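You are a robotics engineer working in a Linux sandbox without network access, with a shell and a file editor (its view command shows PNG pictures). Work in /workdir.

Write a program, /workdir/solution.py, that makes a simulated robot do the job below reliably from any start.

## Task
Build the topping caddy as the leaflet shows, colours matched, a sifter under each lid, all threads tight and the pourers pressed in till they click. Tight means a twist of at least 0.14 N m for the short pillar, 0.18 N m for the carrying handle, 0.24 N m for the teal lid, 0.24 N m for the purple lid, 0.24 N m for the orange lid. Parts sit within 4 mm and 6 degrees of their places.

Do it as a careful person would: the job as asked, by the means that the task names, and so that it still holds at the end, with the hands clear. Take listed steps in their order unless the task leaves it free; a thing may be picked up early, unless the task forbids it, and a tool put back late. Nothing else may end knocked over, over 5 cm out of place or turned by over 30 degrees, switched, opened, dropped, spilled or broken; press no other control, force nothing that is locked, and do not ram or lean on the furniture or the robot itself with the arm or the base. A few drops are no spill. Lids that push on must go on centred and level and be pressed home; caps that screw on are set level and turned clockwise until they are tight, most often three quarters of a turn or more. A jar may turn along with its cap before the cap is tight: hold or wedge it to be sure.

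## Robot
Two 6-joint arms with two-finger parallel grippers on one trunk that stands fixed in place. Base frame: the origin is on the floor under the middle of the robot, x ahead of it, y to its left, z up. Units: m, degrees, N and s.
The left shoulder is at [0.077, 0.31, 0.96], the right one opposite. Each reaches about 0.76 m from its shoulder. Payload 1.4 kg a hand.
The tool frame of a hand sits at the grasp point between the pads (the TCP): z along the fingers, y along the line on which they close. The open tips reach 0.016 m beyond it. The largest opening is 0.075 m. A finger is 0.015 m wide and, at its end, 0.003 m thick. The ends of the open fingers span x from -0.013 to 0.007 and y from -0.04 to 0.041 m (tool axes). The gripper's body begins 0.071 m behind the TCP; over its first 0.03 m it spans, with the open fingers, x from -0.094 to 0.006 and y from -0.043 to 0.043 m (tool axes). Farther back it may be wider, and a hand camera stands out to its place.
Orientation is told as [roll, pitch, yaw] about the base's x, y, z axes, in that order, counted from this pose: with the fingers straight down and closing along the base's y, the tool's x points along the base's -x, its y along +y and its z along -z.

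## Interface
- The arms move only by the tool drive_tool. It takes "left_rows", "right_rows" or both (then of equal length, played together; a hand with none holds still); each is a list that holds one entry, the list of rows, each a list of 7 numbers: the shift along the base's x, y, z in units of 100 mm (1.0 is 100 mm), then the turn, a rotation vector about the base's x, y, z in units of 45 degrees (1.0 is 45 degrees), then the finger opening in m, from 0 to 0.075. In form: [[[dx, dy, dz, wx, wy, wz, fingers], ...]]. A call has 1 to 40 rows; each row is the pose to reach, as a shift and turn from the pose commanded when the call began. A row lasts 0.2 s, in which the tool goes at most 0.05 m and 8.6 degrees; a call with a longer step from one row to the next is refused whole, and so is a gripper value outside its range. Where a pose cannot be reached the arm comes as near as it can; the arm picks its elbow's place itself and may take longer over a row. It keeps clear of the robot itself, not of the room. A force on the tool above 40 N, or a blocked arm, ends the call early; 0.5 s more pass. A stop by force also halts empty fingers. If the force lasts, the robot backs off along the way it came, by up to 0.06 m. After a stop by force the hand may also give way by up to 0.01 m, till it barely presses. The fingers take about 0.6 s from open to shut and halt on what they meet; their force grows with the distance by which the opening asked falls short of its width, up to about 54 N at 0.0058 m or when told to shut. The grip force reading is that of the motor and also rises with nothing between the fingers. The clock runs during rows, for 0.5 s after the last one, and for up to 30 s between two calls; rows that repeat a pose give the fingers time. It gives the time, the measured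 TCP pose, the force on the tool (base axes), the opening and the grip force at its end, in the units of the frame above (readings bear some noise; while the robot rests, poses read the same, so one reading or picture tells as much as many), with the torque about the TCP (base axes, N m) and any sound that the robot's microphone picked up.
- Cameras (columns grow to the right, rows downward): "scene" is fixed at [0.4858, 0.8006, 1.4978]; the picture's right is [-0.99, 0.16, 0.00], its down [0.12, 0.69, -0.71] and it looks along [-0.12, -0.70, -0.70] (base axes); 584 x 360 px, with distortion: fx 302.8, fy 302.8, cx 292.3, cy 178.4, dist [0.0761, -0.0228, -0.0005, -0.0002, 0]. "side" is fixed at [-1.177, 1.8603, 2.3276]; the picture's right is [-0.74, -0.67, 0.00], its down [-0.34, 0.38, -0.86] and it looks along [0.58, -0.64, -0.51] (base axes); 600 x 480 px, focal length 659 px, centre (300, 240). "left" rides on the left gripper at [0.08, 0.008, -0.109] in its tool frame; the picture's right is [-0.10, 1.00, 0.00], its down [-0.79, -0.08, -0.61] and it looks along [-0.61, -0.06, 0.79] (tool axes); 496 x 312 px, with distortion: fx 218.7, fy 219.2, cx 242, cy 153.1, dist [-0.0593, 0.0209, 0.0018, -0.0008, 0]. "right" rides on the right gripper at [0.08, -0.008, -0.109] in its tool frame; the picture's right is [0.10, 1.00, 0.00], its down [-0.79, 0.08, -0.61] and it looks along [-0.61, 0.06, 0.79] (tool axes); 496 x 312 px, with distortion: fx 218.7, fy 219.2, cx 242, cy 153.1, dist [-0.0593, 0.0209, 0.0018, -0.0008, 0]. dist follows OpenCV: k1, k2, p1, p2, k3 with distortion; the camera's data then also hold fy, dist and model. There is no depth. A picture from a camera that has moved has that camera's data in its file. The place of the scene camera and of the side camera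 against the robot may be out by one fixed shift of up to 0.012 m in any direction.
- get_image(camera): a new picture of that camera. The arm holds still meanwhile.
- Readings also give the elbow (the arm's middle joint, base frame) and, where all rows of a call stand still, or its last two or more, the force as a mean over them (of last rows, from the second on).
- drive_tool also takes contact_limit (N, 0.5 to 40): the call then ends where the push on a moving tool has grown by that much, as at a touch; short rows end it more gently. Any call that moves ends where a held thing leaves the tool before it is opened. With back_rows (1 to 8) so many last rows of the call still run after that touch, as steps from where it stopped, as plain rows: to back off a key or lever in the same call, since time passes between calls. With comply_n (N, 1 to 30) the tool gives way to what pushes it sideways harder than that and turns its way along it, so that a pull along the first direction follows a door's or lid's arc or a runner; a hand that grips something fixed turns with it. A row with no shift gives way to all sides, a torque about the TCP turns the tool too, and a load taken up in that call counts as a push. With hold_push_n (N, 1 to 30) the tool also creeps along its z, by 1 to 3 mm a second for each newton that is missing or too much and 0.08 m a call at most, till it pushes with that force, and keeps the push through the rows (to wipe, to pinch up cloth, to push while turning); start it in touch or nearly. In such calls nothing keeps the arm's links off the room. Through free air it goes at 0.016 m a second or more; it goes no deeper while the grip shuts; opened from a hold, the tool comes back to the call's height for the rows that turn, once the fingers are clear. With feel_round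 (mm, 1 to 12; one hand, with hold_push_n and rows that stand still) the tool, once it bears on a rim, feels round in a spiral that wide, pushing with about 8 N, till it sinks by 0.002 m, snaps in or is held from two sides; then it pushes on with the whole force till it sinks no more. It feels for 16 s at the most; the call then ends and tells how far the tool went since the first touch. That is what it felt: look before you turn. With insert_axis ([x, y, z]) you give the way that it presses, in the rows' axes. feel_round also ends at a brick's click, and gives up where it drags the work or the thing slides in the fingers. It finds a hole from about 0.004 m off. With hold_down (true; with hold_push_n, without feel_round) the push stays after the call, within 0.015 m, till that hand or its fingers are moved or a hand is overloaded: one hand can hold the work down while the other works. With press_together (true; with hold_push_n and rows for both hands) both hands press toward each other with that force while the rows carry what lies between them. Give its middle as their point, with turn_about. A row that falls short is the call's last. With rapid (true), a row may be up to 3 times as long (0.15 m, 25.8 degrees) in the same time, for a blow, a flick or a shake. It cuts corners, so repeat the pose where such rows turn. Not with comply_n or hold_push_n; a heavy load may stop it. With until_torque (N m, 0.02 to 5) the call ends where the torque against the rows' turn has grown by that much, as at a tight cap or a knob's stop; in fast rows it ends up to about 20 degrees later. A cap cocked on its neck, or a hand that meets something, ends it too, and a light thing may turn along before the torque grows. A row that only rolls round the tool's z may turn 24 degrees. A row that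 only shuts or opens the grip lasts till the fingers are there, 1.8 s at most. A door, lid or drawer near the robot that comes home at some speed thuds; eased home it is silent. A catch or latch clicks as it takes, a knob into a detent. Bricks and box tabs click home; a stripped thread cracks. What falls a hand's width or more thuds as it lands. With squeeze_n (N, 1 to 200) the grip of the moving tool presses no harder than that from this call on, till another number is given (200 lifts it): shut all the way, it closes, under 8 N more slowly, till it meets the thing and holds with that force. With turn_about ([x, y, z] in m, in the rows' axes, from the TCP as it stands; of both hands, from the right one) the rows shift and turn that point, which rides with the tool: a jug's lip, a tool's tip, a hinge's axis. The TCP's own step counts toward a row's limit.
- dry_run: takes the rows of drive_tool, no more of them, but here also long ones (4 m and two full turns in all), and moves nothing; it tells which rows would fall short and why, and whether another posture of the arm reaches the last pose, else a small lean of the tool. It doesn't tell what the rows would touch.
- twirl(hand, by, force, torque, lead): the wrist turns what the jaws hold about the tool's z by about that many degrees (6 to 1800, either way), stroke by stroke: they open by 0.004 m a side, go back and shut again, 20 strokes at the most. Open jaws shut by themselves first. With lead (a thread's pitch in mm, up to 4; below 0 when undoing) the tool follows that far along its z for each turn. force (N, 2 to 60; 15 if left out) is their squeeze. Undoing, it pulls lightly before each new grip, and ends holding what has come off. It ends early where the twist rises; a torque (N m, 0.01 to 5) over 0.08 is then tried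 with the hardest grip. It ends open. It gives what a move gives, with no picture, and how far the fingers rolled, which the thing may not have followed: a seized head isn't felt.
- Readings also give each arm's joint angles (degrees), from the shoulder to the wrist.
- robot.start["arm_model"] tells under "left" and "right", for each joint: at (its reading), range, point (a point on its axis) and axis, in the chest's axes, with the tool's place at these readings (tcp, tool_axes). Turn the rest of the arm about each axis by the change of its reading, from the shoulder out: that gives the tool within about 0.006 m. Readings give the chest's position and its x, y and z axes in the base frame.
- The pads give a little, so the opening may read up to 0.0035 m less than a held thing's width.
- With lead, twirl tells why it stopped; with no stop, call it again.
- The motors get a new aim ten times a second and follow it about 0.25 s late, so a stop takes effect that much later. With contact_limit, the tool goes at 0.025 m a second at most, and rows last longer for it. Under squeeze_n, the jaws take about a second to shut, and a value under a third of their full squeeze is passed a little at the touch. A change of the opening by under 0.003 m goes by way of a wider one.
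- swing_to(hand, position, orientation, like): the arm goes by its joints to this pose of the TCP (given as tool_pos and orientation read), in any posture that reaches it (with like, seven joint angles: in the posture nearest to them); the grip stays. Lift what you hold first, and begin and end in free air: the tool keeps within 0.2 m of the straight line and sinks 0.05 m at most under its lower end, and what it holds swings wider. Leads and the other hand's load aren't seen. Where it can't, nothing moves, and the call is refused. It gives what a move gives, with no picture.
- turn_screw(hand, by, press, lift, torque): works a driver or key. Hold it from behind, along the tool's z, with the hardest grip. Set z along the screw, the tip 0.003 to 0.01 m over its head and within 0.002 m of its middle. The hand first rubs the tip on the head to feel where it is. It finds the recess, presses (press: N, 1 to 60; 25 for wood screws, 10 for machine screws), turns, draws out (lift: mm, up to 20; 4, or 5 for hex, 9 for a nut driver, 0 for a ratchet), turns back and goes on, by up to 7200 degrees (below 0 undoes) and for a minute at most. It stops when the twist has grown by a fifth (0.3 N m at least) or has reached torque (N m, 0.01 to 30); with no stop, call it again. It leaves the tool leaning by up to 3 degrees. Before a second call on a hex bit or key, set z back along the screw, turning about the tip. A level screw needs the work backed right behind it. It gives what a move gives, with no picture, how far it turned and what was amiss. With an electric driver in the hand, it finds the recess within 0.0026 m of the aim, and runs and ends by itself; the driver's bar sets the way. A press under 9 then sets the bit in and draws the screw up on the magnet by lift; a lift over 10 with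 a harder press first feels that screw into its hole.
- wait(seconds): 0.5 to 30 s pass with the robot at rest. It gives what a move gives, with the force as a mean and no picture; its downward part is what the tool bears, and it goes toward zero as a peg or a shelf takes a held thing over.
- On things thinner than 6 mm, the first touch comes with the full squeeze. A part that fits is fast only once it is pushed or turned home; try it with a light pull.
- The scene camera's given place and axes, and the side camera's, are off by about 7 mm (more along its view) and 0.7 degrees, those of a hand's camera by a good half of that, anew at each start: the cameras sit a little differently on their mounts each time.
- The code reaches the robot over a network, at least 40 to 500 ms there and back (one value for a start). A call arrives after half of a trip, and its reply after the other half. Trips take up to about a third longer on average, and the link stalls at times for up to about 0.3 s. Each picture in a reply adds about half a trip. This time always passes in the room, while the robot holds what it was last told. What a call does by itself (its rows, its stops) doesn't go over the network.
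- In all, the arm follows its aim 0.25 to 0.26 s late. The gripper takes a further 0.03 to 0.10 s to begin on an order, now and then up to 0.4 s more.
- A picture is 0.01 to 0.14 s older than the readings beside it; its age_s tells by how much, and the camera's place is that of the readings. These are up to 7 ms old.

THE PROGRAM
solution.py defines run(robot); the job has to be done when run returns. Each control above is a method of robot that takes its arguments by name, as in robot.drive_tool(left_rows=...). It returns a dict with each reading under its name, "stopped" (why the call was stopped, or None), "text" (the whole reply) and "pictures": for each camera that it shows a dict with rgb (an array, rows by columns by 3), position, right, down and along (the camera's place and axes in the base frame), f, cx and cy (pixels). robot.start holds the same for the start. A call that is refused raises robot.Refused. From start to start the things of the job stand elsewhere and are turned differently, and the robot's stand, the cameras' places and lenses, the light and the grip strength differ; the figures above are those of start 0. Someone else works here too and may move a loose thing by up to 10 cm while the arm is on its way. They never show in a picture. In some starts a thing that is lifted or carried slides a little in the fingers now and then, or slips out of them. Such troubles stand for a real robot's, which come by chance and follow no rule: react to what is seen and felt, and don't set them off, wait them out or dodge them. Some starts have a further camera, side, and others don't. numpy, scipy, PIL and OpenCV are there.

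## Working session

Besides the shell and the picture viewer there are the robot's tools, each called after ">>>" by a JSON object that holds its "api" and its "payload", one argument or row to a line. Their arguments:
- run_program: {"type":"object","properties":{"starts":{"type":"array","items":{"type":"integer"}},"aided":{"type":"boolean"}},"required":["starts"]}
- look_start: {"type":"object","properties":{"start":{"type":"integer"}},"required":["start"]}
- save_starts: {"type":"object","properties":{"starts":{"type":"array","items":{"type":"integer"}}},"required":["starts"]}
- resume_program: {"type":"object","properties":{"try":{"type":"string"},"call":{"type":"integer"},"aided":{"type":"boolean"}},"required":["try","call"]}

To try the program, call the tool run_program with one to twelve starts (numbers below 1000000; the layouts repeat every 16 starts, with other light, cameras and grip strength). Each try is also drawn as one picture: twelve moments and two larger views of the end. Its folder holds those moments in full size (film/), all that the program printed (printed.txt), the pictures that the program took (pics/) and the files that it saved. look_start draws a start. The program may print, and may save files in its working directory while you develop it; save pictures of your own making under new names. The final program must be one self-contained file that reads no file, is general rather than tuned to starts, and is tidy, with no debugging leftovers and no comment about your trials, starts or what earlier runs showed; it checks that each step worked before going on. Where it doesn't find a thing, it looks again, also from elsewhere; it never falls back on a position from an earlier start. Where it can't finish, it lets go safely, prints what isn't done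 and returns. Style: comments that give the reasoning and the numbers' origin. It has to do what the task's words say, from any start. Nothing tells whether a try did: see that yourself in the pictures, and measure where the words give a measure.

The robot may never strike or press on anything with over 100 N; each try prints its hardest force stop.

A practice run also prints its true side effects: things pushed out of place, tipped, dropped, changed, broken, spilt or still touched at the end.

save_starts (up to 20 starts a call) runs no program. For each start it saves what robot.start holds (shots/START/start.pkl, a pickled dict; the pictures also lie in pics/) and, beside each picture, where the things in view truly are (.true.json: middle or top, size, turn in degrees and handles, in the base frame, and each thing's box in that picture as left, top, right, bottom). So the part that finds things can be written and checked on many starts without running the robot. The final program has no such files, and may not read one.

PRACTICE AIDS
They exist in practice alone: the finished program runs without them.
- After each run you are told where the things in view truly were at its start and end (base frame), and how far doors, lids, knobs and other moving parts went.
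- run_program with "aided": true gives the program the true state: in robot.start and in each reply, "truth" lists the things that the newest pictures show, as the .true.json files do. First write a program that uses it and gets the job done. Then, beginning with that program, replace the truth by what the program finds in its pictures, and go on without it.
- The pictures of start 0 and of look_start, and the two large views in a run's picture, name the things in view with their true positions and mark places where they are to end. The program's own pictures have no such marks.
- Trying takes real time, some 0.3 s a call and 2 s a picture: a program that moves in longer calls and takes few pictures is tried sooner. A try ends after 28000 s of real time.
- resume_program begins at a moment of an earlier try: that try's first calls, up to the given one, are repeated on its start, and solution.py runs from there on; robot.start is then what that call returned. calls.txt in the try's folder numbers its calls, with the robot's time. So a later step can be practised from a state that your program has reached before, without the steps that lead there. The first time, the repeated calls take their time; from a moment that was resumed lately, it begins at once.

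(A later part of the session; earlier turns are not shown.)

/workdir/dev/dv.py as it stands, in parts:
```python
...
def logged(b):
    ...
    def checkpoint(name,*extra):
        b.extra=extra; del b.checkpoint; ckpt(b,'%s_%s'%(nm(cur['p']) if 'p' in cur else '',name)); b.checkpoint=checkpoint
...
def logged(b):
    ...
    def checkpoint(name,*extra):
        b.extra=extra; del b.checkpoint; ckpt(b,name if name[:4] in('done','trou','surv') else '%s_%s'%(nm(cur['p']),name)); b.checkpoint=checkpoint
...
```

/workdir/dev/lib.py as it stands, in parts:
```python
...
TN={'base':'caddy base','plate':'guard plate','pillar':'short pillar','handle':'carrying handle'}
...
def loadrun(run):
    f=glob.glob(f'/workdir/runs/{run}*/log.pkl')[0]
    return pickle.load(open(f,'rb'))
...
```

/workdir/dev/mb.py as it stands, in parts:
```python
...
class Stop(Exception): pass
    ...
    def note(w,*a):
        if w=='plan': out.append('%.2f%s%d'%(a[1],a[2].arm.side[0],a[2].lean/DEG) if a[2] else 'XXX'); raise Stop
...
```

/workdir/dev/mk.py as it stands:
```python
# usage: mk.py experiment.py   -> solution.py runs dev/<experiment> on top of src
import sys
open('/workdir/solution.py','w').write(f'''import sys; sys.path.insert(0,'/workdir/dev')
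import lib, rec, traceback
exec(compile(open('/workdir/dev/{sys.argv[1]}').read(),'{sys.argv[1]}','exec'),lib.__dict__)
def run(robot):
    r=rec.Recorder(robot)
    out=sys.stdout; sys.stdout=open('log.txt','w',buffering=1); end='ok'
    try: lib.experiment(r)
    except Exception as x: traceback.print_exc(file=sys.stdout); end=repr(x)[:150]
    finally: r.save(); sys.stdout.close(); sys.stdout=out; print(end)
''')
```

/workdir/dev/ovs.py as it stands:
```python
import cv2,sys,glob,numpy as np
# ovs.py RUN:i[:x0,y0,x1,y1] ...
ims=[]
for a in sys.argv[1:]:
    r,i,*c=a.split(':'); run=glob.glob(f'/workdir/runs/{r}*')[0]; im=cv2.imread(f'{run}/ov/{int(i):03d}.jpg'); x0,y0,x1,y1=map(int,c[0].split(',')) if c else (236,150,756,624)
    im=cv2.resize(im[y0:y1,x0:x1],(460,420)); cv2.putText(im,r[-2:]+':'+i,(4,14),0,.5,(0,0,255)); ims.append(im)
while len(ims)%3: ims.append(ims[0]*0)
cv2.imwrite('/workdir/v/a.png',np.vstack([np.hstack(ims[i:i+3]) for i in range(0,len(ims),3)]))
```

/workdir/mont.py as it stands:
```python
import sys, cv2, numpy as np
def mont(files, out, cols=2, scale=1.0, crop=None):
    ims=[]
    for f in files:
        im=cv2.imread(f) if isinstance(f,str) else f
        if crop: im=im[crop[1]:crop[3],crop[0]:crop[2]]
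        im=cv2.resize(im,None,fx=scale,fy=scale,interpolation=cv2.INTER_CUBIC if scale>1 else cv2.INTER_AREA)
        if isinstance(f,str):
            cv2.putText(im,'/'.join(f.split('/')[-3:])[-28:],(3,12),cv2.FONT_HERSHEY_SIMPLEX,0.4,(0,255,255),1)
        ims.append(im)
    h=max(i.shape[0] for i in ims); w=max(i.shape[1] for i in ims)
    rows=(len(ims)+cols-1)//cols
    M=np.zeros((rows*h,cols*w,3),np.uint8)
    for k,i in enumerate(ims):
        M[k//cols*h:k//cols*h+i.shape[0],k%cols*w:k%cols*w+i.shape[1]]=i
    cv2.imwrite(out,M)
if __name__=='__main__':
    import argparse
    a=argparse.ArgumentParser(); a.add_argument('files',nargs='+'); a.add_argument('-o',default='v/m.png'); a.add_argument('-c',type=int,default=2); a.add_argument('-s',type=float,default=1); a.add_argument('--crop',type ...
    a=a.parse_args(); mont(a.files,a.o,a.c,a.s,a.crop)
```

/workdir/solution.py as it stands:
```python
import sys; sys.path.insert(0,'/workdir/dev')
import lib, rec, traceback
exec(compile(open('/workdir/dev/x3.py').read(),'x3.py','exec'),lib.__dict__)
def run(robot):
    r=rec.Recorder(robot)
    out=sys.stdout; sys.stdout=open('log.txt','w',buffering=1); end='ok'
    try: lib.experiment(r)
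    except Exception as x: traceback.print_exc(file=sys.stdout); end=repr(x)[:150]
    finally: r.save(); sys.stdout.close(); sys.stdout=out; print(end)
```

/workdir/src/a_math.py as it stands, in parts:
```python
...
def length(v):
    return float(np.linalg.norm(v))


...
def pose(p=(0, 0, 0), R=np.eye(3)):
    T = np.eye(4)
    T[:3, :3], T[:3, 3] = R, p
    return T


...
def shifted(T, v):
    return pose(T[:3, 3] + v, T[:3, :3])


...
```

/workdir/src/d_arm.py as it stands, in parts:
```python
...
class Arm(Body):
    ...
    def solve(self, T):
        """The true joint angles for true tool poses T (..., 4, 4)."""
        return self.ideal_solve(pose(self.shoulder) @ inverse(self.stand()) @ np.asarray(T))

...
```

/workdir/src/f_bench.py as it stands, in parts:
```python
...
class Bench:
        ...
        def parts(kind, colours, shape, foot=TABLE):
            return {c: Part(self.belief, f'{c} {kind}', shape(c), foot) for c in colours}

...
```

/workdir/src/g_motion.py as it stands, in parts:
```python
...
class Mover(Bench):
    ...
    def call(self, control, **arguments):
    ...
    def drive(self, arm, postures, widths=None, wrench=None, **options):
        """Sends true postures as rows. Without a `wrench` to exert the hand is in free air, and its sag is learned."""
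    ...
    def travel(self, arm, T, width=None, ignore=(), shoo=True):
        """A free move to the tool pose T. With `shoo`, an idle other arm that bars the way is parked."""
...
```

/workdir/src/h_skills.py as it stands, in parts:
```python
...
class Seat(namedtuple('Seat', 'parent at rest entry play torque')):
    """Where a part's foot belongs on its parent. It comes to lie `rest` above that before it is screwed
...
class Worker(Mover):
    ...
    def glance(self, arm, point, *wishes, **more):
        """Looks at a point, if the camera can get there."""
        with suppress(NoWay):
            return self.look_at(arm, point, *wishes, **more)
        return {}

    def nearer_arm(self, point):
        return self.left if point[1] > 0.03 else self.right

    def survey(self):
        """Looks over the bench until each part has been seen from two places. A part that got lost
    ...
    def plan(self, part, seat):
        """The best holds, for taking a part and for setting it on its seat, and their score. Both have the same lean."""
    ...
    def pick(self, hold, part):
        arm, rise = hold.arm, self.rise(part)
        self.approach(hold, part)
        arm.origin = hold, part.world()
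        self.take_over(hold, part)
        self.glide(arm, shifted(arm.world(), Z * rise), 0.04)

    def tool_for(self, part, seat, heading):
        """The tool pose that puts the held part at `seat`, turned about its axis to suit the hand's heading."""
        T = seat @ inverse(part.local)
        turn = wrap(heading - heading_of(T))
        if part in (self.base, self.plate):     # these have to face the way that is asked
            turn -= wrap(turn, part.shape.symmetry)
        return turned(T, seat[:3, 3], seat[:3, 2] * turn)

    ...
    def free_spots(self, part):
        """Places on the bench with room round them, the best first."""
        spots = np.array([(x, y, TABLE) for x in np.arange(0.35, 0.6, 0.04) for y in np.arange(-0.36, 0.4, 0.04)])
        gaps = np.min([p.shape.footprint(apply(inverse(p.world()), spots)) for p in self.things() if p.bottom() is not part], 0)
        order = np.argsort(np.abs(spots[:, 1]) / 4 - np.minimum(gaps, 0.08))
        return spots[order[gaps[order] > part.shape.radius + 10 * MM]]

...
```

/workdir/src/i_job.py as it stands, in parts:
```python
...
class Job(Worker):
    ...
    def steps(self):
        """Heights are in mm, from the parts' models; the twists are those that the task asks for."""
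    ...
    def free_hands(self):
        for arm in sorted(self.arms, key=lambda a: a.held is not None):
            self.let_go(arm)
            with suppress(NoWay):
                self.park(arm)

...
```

```bash
cd /workdir/dev; cat > x5.py <<'E'
def drop(b,part,h,rng,spot=None):
    for s in ([spot] if spot is not None else rng.permutation(b.free_spots(part)[:25])):
        score,take,give=b.plan(part,Seat(None,s,0,h,0,0))
        if score: break
    else: print('no plan',part.name); return
    arm=take.arm; b.pick(take,part)
    T=b.tool_for(part,pose(s+Z*h),give.heading); a=rng.uniform(0,7); v=np.array([np.cos(a),np.sin(a),0])*.022
    b.travel(arm,shifted(T,-2*v))
    b.drive(arm,arm.solve([shifted(T,k*v) for k in (-1.5,-.5,.5,1.5,2.5,3,3)]),[0,OPEN,OPEN,OPEN,OPEN,OPEN,OPEN])
    arm.held,arm.load=None,0; b.call('wait',seconds=2)
    n=TN.get(part.name,'sifter insert' if 'sifter' in part.name else part.name)
    c=[t for t in b.robot.latest if t['name']==n]; t=min(c,key=lambda t:length(np.array(t['centre'])-s)) if c else None
    print('DROP',part.name,'h %.0f'%(h/MM),'at',s,'->',t and (t['centre'],t['yaw'],t['tilt']))
    b.parts.remove(part); P=np.array(t['centre']) if t and t['centre'][2]>.7 else s
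    for turn,el in ((0,58),(40,45)): b.glance(b.nearer_arm(P),P,.3,turn*DEG,el*DEG)
    c=[t for t in b.robot.latest if t['name']==n]; print('   later',[(t['centre'],t['yaw'],t['tilt']) for t in c],len(b.robot.log))
    b.checkpoint('done_drop%d'%len(b.robot.log))
def experiment(r):
    b=Job(r); logged(b); b.survey(); steps=list(b.steps()); k=int(os.getcwd().split('start')[-1].split('/')[0]) if 'start' in os.getcwd() else int(r.start['left_tool_pos'][0]*1e4); print(os.getcwd(),k); rng=np.random.default_rng(k)
    for s in steps[:3]: b.fit(s); b.done+=1; b.note('done',s.part)
    L=[b.pourers['red'],b.shakers['teal'],b.lids['orange'],b.sifters[0],b.cruets['green'],b.pourers['green'],b.handle,b.shakers['purple'],b.cruets['red'],b.lids['teal'],b.sifters[1],b.pourers['yellow']]
    for p in L:
        try: drop(b,p,rng.uniform(.05,.15),rng)
        except Trouble as x: print('T',x); b.free_hands()
E
python3 mk.py x5.py
```

```text
(no output)
```

>>> {"api": "run_program", "payload": {
  "starts": [34,37,40],
  "aided": true
}}

```text
start 34: the program ran to its end; ended at 537 s after 218 calls; force stops 0; side effects: cd cruet0 on the floor; cd cruet1 on the floor; cd cruet1 was dropped, not set down; cd handle was dropped, not set down; cd cruet0 was dropped, not set down; picture: runs/035_start34/film.png
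truly, at the start (base frame, m): caddy base middle [0.498, 0.074, 0.757], turned -106.0 degrees; guard plate middle [0.595, 0.382, 0.751], turned -89.0 degrees; green cruet middle [0.635, -0.225, 0.807], turned -134.0 degrees; red cruet middle [0.733, -0.268, 0.807], turned -112.0 degrees; yellow cruet middle [0.622, -0.125, 0.807], turned -127.0 degrees; teal shaker middle [0.454, 0.342, 0.784], turned -66.0 degrees; sifter insert middle [0.347, 0.252, 0.749], turned -101.0 degrees; purple shaker middle [0.455, 0.497, 0.784], turned -71.0 degrees; sifter insert middle [0.346, 0.35, 0.749], turned -58.0 degrees; orange shaker middle [0.423, 0.265, 0.784], turned -69.0 degrees; sifter insert middle [0.373, 0.464, 0.749], turned -47.0 degrees; short pillar middle [0.331, -0.119, 0.768], turned -54.0 degrees; carrying handle middle [0.535, -0.32, 0.813], turned -90.0 degrees; green pourer middle [0.535, -0.26, 0.776], turned -90.0 degrees; red pourer middle [0.535, -0.14, 0.776], turned -90.0 degrees; yellow pourer middle [0.535, -0.2, 0.776], turned -90.0 degrees
truly, at the end (base frame, m): caddy base middle [0.428, 0.024, 0.757], turned -116.0 degrees; guard plate middle [0.428, 0.024, 0.801], turned -116.0 degrees; green cruet middle [0.001, -0.36, 0.024], turned -57.0 degrees; red cruet middle [0.332, -0.882, 0.024], turned -71.0 degrees; yellow cruet middle [0.615, -0.106, 0.807], turned -142.0 degrees; teal shaker middle [0.405, 0.353, 0.784], turned -66.0 degrees; sifter insert middle [0.347, 0.252, 0.749], turned -101.0 degrees; purple shaker middle [0.455, 0.497, 0.784], turned -71.0 degrees; sifter insert middle [0.346, 0.35, 0.749], turned -58.0 degrees; orange shaker middle [0.423, 0.265, 0.784], turned -69.0 degrees; sifter insert middle [0.373, 0.464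, 0.749], turned -47.0 degrees; short pillar middle [0.428, 0.024, 0.793], turned -36.0 degrees; carrying handle middle [0.662, -0.008, 0.754], turned 79.0 degrees; green pourer middle [0.536, -0.259, 0.776], turned -82.0 degrees; red pourer middle [0.562, 0.218, 0.77], turned -166.0 degrees; yellow pourer middle [0.536, -0.2, 0.776], turned -89.0 degrees
ok

start 37: the program ran to its end; ended at 306 s after 129 calls; force stops 0; side effects: none; picture: runs/035_start37/film.png
truly, at the start (base frame, m): caddy base middle [0.552, 0.108, 0.757], turned -94.0 degrees; guard plate middle [0.593, 0.453, 0.751], turned -83.0 degrees; green cruet middle [0.61, -0.173, 0.807], turned -95.0 degrees; red cruet middle [0.675, -0.268, 0.807], turned -104.0 degrees; yellow cruet middle [0.637, -0.089, 0.807], turned -102.0 degrees; teal shaker middle [0.446, 0.388, 0.784], turned -85.0 degrees; sifter insert middle [0.465, 0.282, 0.749], turned -90.0 degrees; purple shaker middle [0.44, 0.507, 0.784], turned -57.0 degrees; sifter insert middle [0.404, 0.317, 0.749], turned -91.0 degrees; orange shaker middle [0.397, 0.214, 0.784], turned -86.0 degrees; sifter insert middle [0.351, 0.468, 0.749], turned -32.0 degrees; short pillar middle [0.475, -0.064, 0.768], turned -82.0 degrees; carrying handle middle [0.535, -0.27, 0.813], turned -90.0 degrees; green pourer middle [0.535, -0.21, 0.776], turned -90.0 degrees; red pourer middle [0.535, -0.09, 0.776], turned -90.0 degrees; yellow pourer middle [0.535, -0.15, 0.776], turned -90.0 degrees
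truly, at the end (base frame, m): caddy base middle [0.426, 0.013, 0.757], turned -130.0 degrees; guard plate middle [0.593, 0.453, 0.751], turned -83.0 degrees; green cruet middle [0.61, -0.173, 0.807], turned -95.0 degrees; red cruet middle [0.675, -0.268, 0.807], turned -104.0 degrees; yellow cruet middle [0.637, -0.089, 0.807], turned -102.0 degrees; teal shaker middle [0.446, 0.388, 0.784], turned -85.0 degrees; sifter insert middle [0.465, 0.282, 0.749], turned -90.0 degrees; purple shaker middle [0.44, 0.507, 0.784], turned -57.0 degrees; sifter insert middle [0.404, 0.317, 0.749], turned -91.0 degrees; orange shaker middle [0.397, 0.214, 0.784], turned -86.0 degrees; sifter insert middle [0.351, 0.468, 0.749], turned -32.0 degrees; short pillar middle [0.426, 0.013, 0.793], turned -52.0 degrees; carrying handle middle [0.535, -0.27, 0.813], turned -90.0 degrees; green pourer middle [0.535, -0.21, 0.776], turned -90.0 degrees; red pourer middle [0.535, -0.09, 0.776], turned -90.0 degrees; yellow pourer middle [0.535, -0.15, 0.776], turned -90.0 degrees
Undone('the pillar came loose')

start 40: the program ran to its end; ended at 293 s after 128 calls; force stops 0; side effects: none; picture: runs/035_start40/film.png
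truly, at the start (base frame, m): caddy base middle [0.494, 0.07, 0.757], turned -110.0 degrees; guard plate middle [0.578, 0.355, 0.751], turned -87.0 degrees; green cruet middle [0.684, -0.219, 0.807], turned -134.0 degrees; red cruet middle [0.649, -0.297, 0.807], turned -107.0 degrees; yellow cruet middle [0.645, -0.127, 0.807], turned -106.0 degrees; teal shaker middle [0.446, 0.375, 0.784], turned -90.0 degrees; sifter insert middle [0.345, 0.254, 0.749], turned -99.0 degrees; purple shaker middle [0.43, 0.45, 0.784], turned -70.0 degrees; sifter insert middle [0.349, 0.324, 0.749], turned -47.0 degrees; orange shaker middle [0.435, 0.286, 0.784], turned -73.0 degrees; sifter insert middle [0.353, 0.436, 0.749], turned -33.0 degrees; short pillar middle [0.436, -0.101, 0.768], turned -96.0 degrees; carrying handle middle [0.535, -0.32, 0.813], turned -90.0 degrees; green pourer middle [0.535, -0.26, 0.776], turned -90.0 degrees; red pourer middle [0.535, -0.14, 0.776], turned -90.0 degrees; yellow pourer middle [0.535, -0.2, 0.776], turned -90.0 degrees
truly, at the end (base frame, m): caddy base middle [0.421, -0.033, 0.757], turned -104.0 degrees; guard plate middle [0.578, 0.355, 0.751], turned -87.0 degrees; green cruet middle [0.684, -0.219, 0.807], turned -134.0 degrees; red cruet middle [0.649, -0.297, 0.807], turned -107.0 degrees; yellow cruet middle [0.645, -0.127, 0.807], turned -106.0 degrees; teal shaker middle [0.446, 0.375, 0.784], turned -90.0 degrees; sifter insert middle [0.345, 0.254, 0.749], turned -99.0 degrees; purple shaker middle [0.43, 0.45, 0.784], turned -70.0 degrees; sifter insert middle [0.349, 0.324, 0.749], turned -47.0 degrees; orange shaker middle [0.435, 0.286, 0.784], turned -73.0 degrees; sifter insert middle [0.353, 0.436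, 0.749], turned -33.0 degrees; short pillar middle [0.421, -0.033, 0.793], turned -83.0 degrees; carrying handle middle [0.535, -0.32, 0.813], turned -90.0 degrees; green pourer middle [0.535, -0.26, 0.776], turned -90.0 degrees; red pourer middle [0.535, -0.14, 0.776], turned -90.0 degrees; yellow pourer middle [0.535, -0.2, 0.776], turned -90.0 degrees
Undone('the pillar came loose')
```

```bash
cd /workdir/runs; for s in 34 37 40; do echo == $s; sed -n '/plan pillar/,/DONE base/p' 035_start$s/log.txt | grep -v "^ *File\|^    [a-z]*\.\|checkpoint\|stroke" | cut -c1-140 | head -48; done; sed -n '/DONE plate/,$p' 035_start34/log.txt | grep "DROP\|later\|^T \|no plan\|STOP\|/work" | cut -c1-170
```

```text
== 34
[36] plan pillar 1.00 left h 19 lean 30 head -57 -> -27
[38]    see l pillar 64/82 s 4.8 [-0.7  3.2 -0.  -1.1  0.7  3.1]
[45]    see l base 520/524 s 2.0 [ 0.5 -0.7 -0.5 -0.3 -0.1 -0. ]
[45]    see l pillar 51/65 s 0.8 [-0.7  0.2  0.3 -0.1 -0.3  0.5]
    doubt 0.83 at 151
[47]    see r base 290/315 s 1.0 [ 0.7  1.2 -0.2  0.1  0.  -0.1]
[47]    see r pillar 14/16 s 1.7 [-3.  -5.   2.1 -0.1 -0.4 -0. ]
    doubt 0.46 at 151
[51]    lowered to 4.0 [0.1 1.6 3.2] err [ 2 0 -1]t0 F [0.2, -0.4, 1.0]
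     twist 0.21 -84.0 [498  74 793] -25.0 0 [498  74 757] -106.0 0
     twist 0.42 -88.6 [498  75 793] -28.0 0 [498  75 757] -108.0 0
[113]    see l base 446/460 s 1.3 [ 1.1  1.   0.9 -0.1 -0.2 -2.1]
[113]    see l pillar 59/61 s 3.7 [ -0.3  -0.7  -0.8  -2.2  -0.  -12.9]
[113] DONE pillar [-0.2  0.  -0.3] [498  75 793] -28.0 0 [498  75 757] -108.0 0 [498  75 757] -108.0 0 wall 385 cpu 14
[113] plan base 0.99 left h 43 lean 30 head -53 -> -44
[115]    see l base 491/500 s 0.7 [ 0.   0.4  0.1  0.1  0.  -0. ]
[121]    see l pillar 67/80 s 1.0 [ 0.7 -1.1 -1.2  0.7  0.2  1.4]
[121]    see l base 427/475 s 0.7 [ 0.   0.   0.1 -0.1 -0.  -0.9]
     twist 0.36 -47.7 [429  24 793] -22.0 0 [429  24 757] -102.0 0
     twist 0.27 -52.1 [428  23 793] -26.0 0 [428  23 757] -107.0 0
     twist 0.3 -55.4 [428  24 793] -29.0 0 [428  24 757] -110.0 0
     twist 0.34 -58.7 [428  24 793] -32.0 0 [428  24 757] -112.0 0
     twist 0.41 -62.4 [428  24 793] -36.0 0 [428  24 757] -116.0 0
[134]    see l base 469/487 s 4.4 [ -0.3   2.3   0.6  -0.    0.2 -17.2]
[134] DONE base None [428  24 757] -116.0 0 None [428  24 757] -116.0 0 wall 424 cpu 15
== 37
[28] plan pillar 0.99 left h 19 lean 30 head -64 -> 0
[30]    see l pillar 66/81 s 0.8 [ 0.2  0.1 -0.   0.5  0.3 -0.7]
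[36]    see l base 485/490 s 1.2 [ 0.3 -0.6  0.7 -0.2  0.   0. ]
[36]    see l pillar 58/69 s 1.2 [-1.  -0.2  0.  -0.4 -1.2  0.2]
    doubt 0.77 at 179
[38]    see r base 380/390 s 1.6 [ 0.3  0.8  0.5 -0.1 -0.2  0. ]
[44]    lowered to 4.0 [0.3 1.  6.8] err [ 0 1 -1]t0 F [-2.6, 1.6, 0.5]
[45]    lowered to 4.0 [-0.1 -1.2  2.6] err [-1 0 -2]t0 F [-1.3, 1.0, -1.6]
     twist 0.24 -13.6 [550 108 793] -14.0 0 [550 108 757] -94.0 0
     twist 0.49 -17.4 [550 108 793] -17.0 0 [550 108 757] -94.0 0
[107]    see l base 491/498 s 0.8 [-1.5  0.4 -0.1 -0.   0.   0.1]
[107]    see l pillar 59/81 s 2.8 [ 0.2  0.4 -0.3  0.1 -1.2 -9.9]
[107] DONE pillar [-0.2  0.  -0.1] [550 108 793] -17.0 0 [550 108 757] -94.0 0 [550 108 757] -94.0 0 wall 337 cpu 10
[107] plan base 0.99 left h 43 lean 30 head -26 -> -34
[109]    see l base 470/484 s 0.8 [-0.4  0.2  0.1  0.1  0.   0. ]
[115]    see l pillar 54/75 s 1.9 [-3.8  3.2  2.9  1.9  0.7 -0.1]
[115]    see l base 492/527 s 7.4 [  0.6  -0.9   1.3  -1.5  -1.4 -10.4]
[116]    see l pillar 54/72 s 0.7 [-0.2  0.1  0.3 -0.1 -1.1 -0.9]
[116]    see l base 495/527 s 6.1 [ -2.6   1.3   1.1   1.6   2.3 -10.1]
     twist 0.2 -38.3 [428  18 793] -37.0 0 [428  18 757] -116.0 0
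     twist 0.33 -42.9 [428  18 793] -41.0 0 [428  18 757] -119.0 0
     twist 0.36 -46.4 [427  17 793] -45.0 0 [427  16 757] -123.0 0
     twist 0.3 -50.3 [427  15 793] -49.0 0 [427  15 757] -126.0 0
     twist 0.28 -53.8 [426  13 793] -52.0 0 [426  13 757] -130.0 0
[129]    see l base 80/480 s 1.2 [-0.5 -1.  -0.4 -0.2  0.1 -0.2]
Traceback (most recent call last):
lib.Undone: the pillar came loose
== 40
[28] plan pillar 1.00 left h 19 lean 30 head -47 -> -28
[30]    see l pillar 77/81 s 3.3 [-0.1 -0.1  0.4 -0.4 -0.2 -5.9]
[36]    see l base 478/482 s 1.4 [ 1.2 -0.4  0.6 -0.  -0.  -0. ]
[36]    see l pillar 57/62 s 1.8 [ 4.2 -2.3 -1.3  0.1  0.6 -1.6]
    doubt 0.74 at 150
[38]    see r base 288/307 s 1.7 [ 0.9  2.  -0.7  0.1  0.   0.1]
[38]    see r pillar 13/14 s 1.6 [ 3.6  7.8 -3.   0.2 -0.5  0.7]
[42]    lowered to 4.0 [ 0.1 -0.3  9.1] err [-2 1 0]t1 F [-0.9, 0.7, 6.8]
[43]    lowered to 4.0 [-0.3 -2.8  5. ] err [-2 1 1]t0 F [2.0, -2.5, -1.3]
     twist 0.17 -81.4 [491  69 793] -82.0 0 [491  69 757] -110.0 0
     twist 0.21 -87.0 [491  69 793] -88.0 0 [491  69 757] -110.0 0
     twist 0.41 -91.6 [491  71 793] -91.0 0 [491  71 757] -112.0 0
[106]    see l base 413/423 s 1.7 [-0.3  2.6 -0.3 -0.1  0.  -2. ]
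[106]    see l pillar 63/63 s 3.5 [ -0.   -0.3  -0.3  -2.7  -0.  -11.4]
[106] DONE pillar [-0.3 -0.  -0.3] [491  71 793] -91.0 0 [491  71 757] -112.0 0 [491  71 757] -112.0 0 wall 336 cpu 11
[106] plan base 0.99 left h 43 lean 30 head -57 -> -48
[108]    see l base 469/475 s 0.8 [-0.2  0.3  0.3  0.   0.   0.1]
[115]    see l pillar 64/75 s 1.1 [-0.4  0.3 -1.   0.1 -0.3 -0.3]
[115]    see l base 440/457 s 1.0 [ 0.1 -0.   0.3  0.   0.2  0.1]
     twist 0.27 -52.2 [421 -33 793] -83.0 0 [421 -33 757] -104.0 0
     twist 0.21 -56.5 [421 -33 793] -83.0 0 [421 -33 757] -104.0 0
     twist 0.11 -62.6 [421 -33 793] -83.0 0 [421 -33 757] -104.0 0
     twist -0.03 -68.7 [421 -33 793] -83.0 0 [421 -33 757] -104.0 0
[128]    see l base 442/462 s 0.9 [-0.4  0.6  0.6 -0.1  0.  -1. ]
Traceback (most recent call last):
lib.Undone: the pillar came loose
DROP red pourer h 50 at [0.59 0.24 0.74] -> ([0.562, 0.218, 0.77], -166.0, 0)
   later [([0.562, 0.218, 0.77], -166.0, 0)] 169
T the teal shaker is not where it was
no plan orange lid
no plan sifter 1
DROP green cruet h 148 at [ 0.35 -0.16  0.74] -> ([0.001, -0.36, 0.024], -57.0, 90)
   later [([0.001, -0.36, 0.024], -57.0, 90)] 190
no plan green pourer
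DROP handle h 134 at [ 0.59 -0.    0.74] -> ([0.662, -0.008, 0.754], 79.0, 87)
   later [([0.662, -0.008, 0.754], 79.0, 87)] 203
no plan purple shaker
DROP red cruet h 80 at [ 0.35 -0.12  0.74] -> ([0.273, -0.709, 0.024], -71.0, 90)
   later [([0.332, -0.882, 0.024], -71.0, 90)] 218
no plan teal lid
no plan sifter 2
no plan yellow pourer
```

```bash
cd /workdir/dev; python3 - <<'E'
from lib import *
for s,calls in ((34,(40,100,108,119,126)),(37,(34,100,113,122)),(40,(34,100,112,121))):
    st,log=loadrun(f'035_start{s}')
    print(s,[(i,log[i-1][2].get('left_grip_width')) for i in calls])
E
C=400,330,600,513; python3 ovs.py 035_start40:30:$C 035_start40:106:$C 035_start40:108:$C 035_start37:107:$C 035_start34:113:$C 035_start34:115:$C; grep -B3 "^T the teal" ../runs/035_start34/log.txt
```

```text
34 [(40, 0.0377), (100, 0.0379), (108, 0.0218), (119, 0.025), (126, 0.025)]
37 [(34, 0.0245), (100, 0.0242), (113, 0.022), (122, 0.022)]
40 [(34, 0.022), (100, 0.0221), (112, 0.025), (121, 0.0253)]
[169] plan teal shaker 1.00 left h 68 lean 30 head 21 -> -30
[171]    see l teal shaker 15/109 s 0.6 [ 0.9  0.2 -0.9 -0.1 -0.   0. ]
[172]    see l teal shaker 26/93 s 4.2 [20.  -7.1  3.4  0.3  0.2  0.2]
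T the teal shaker is not where it was
```

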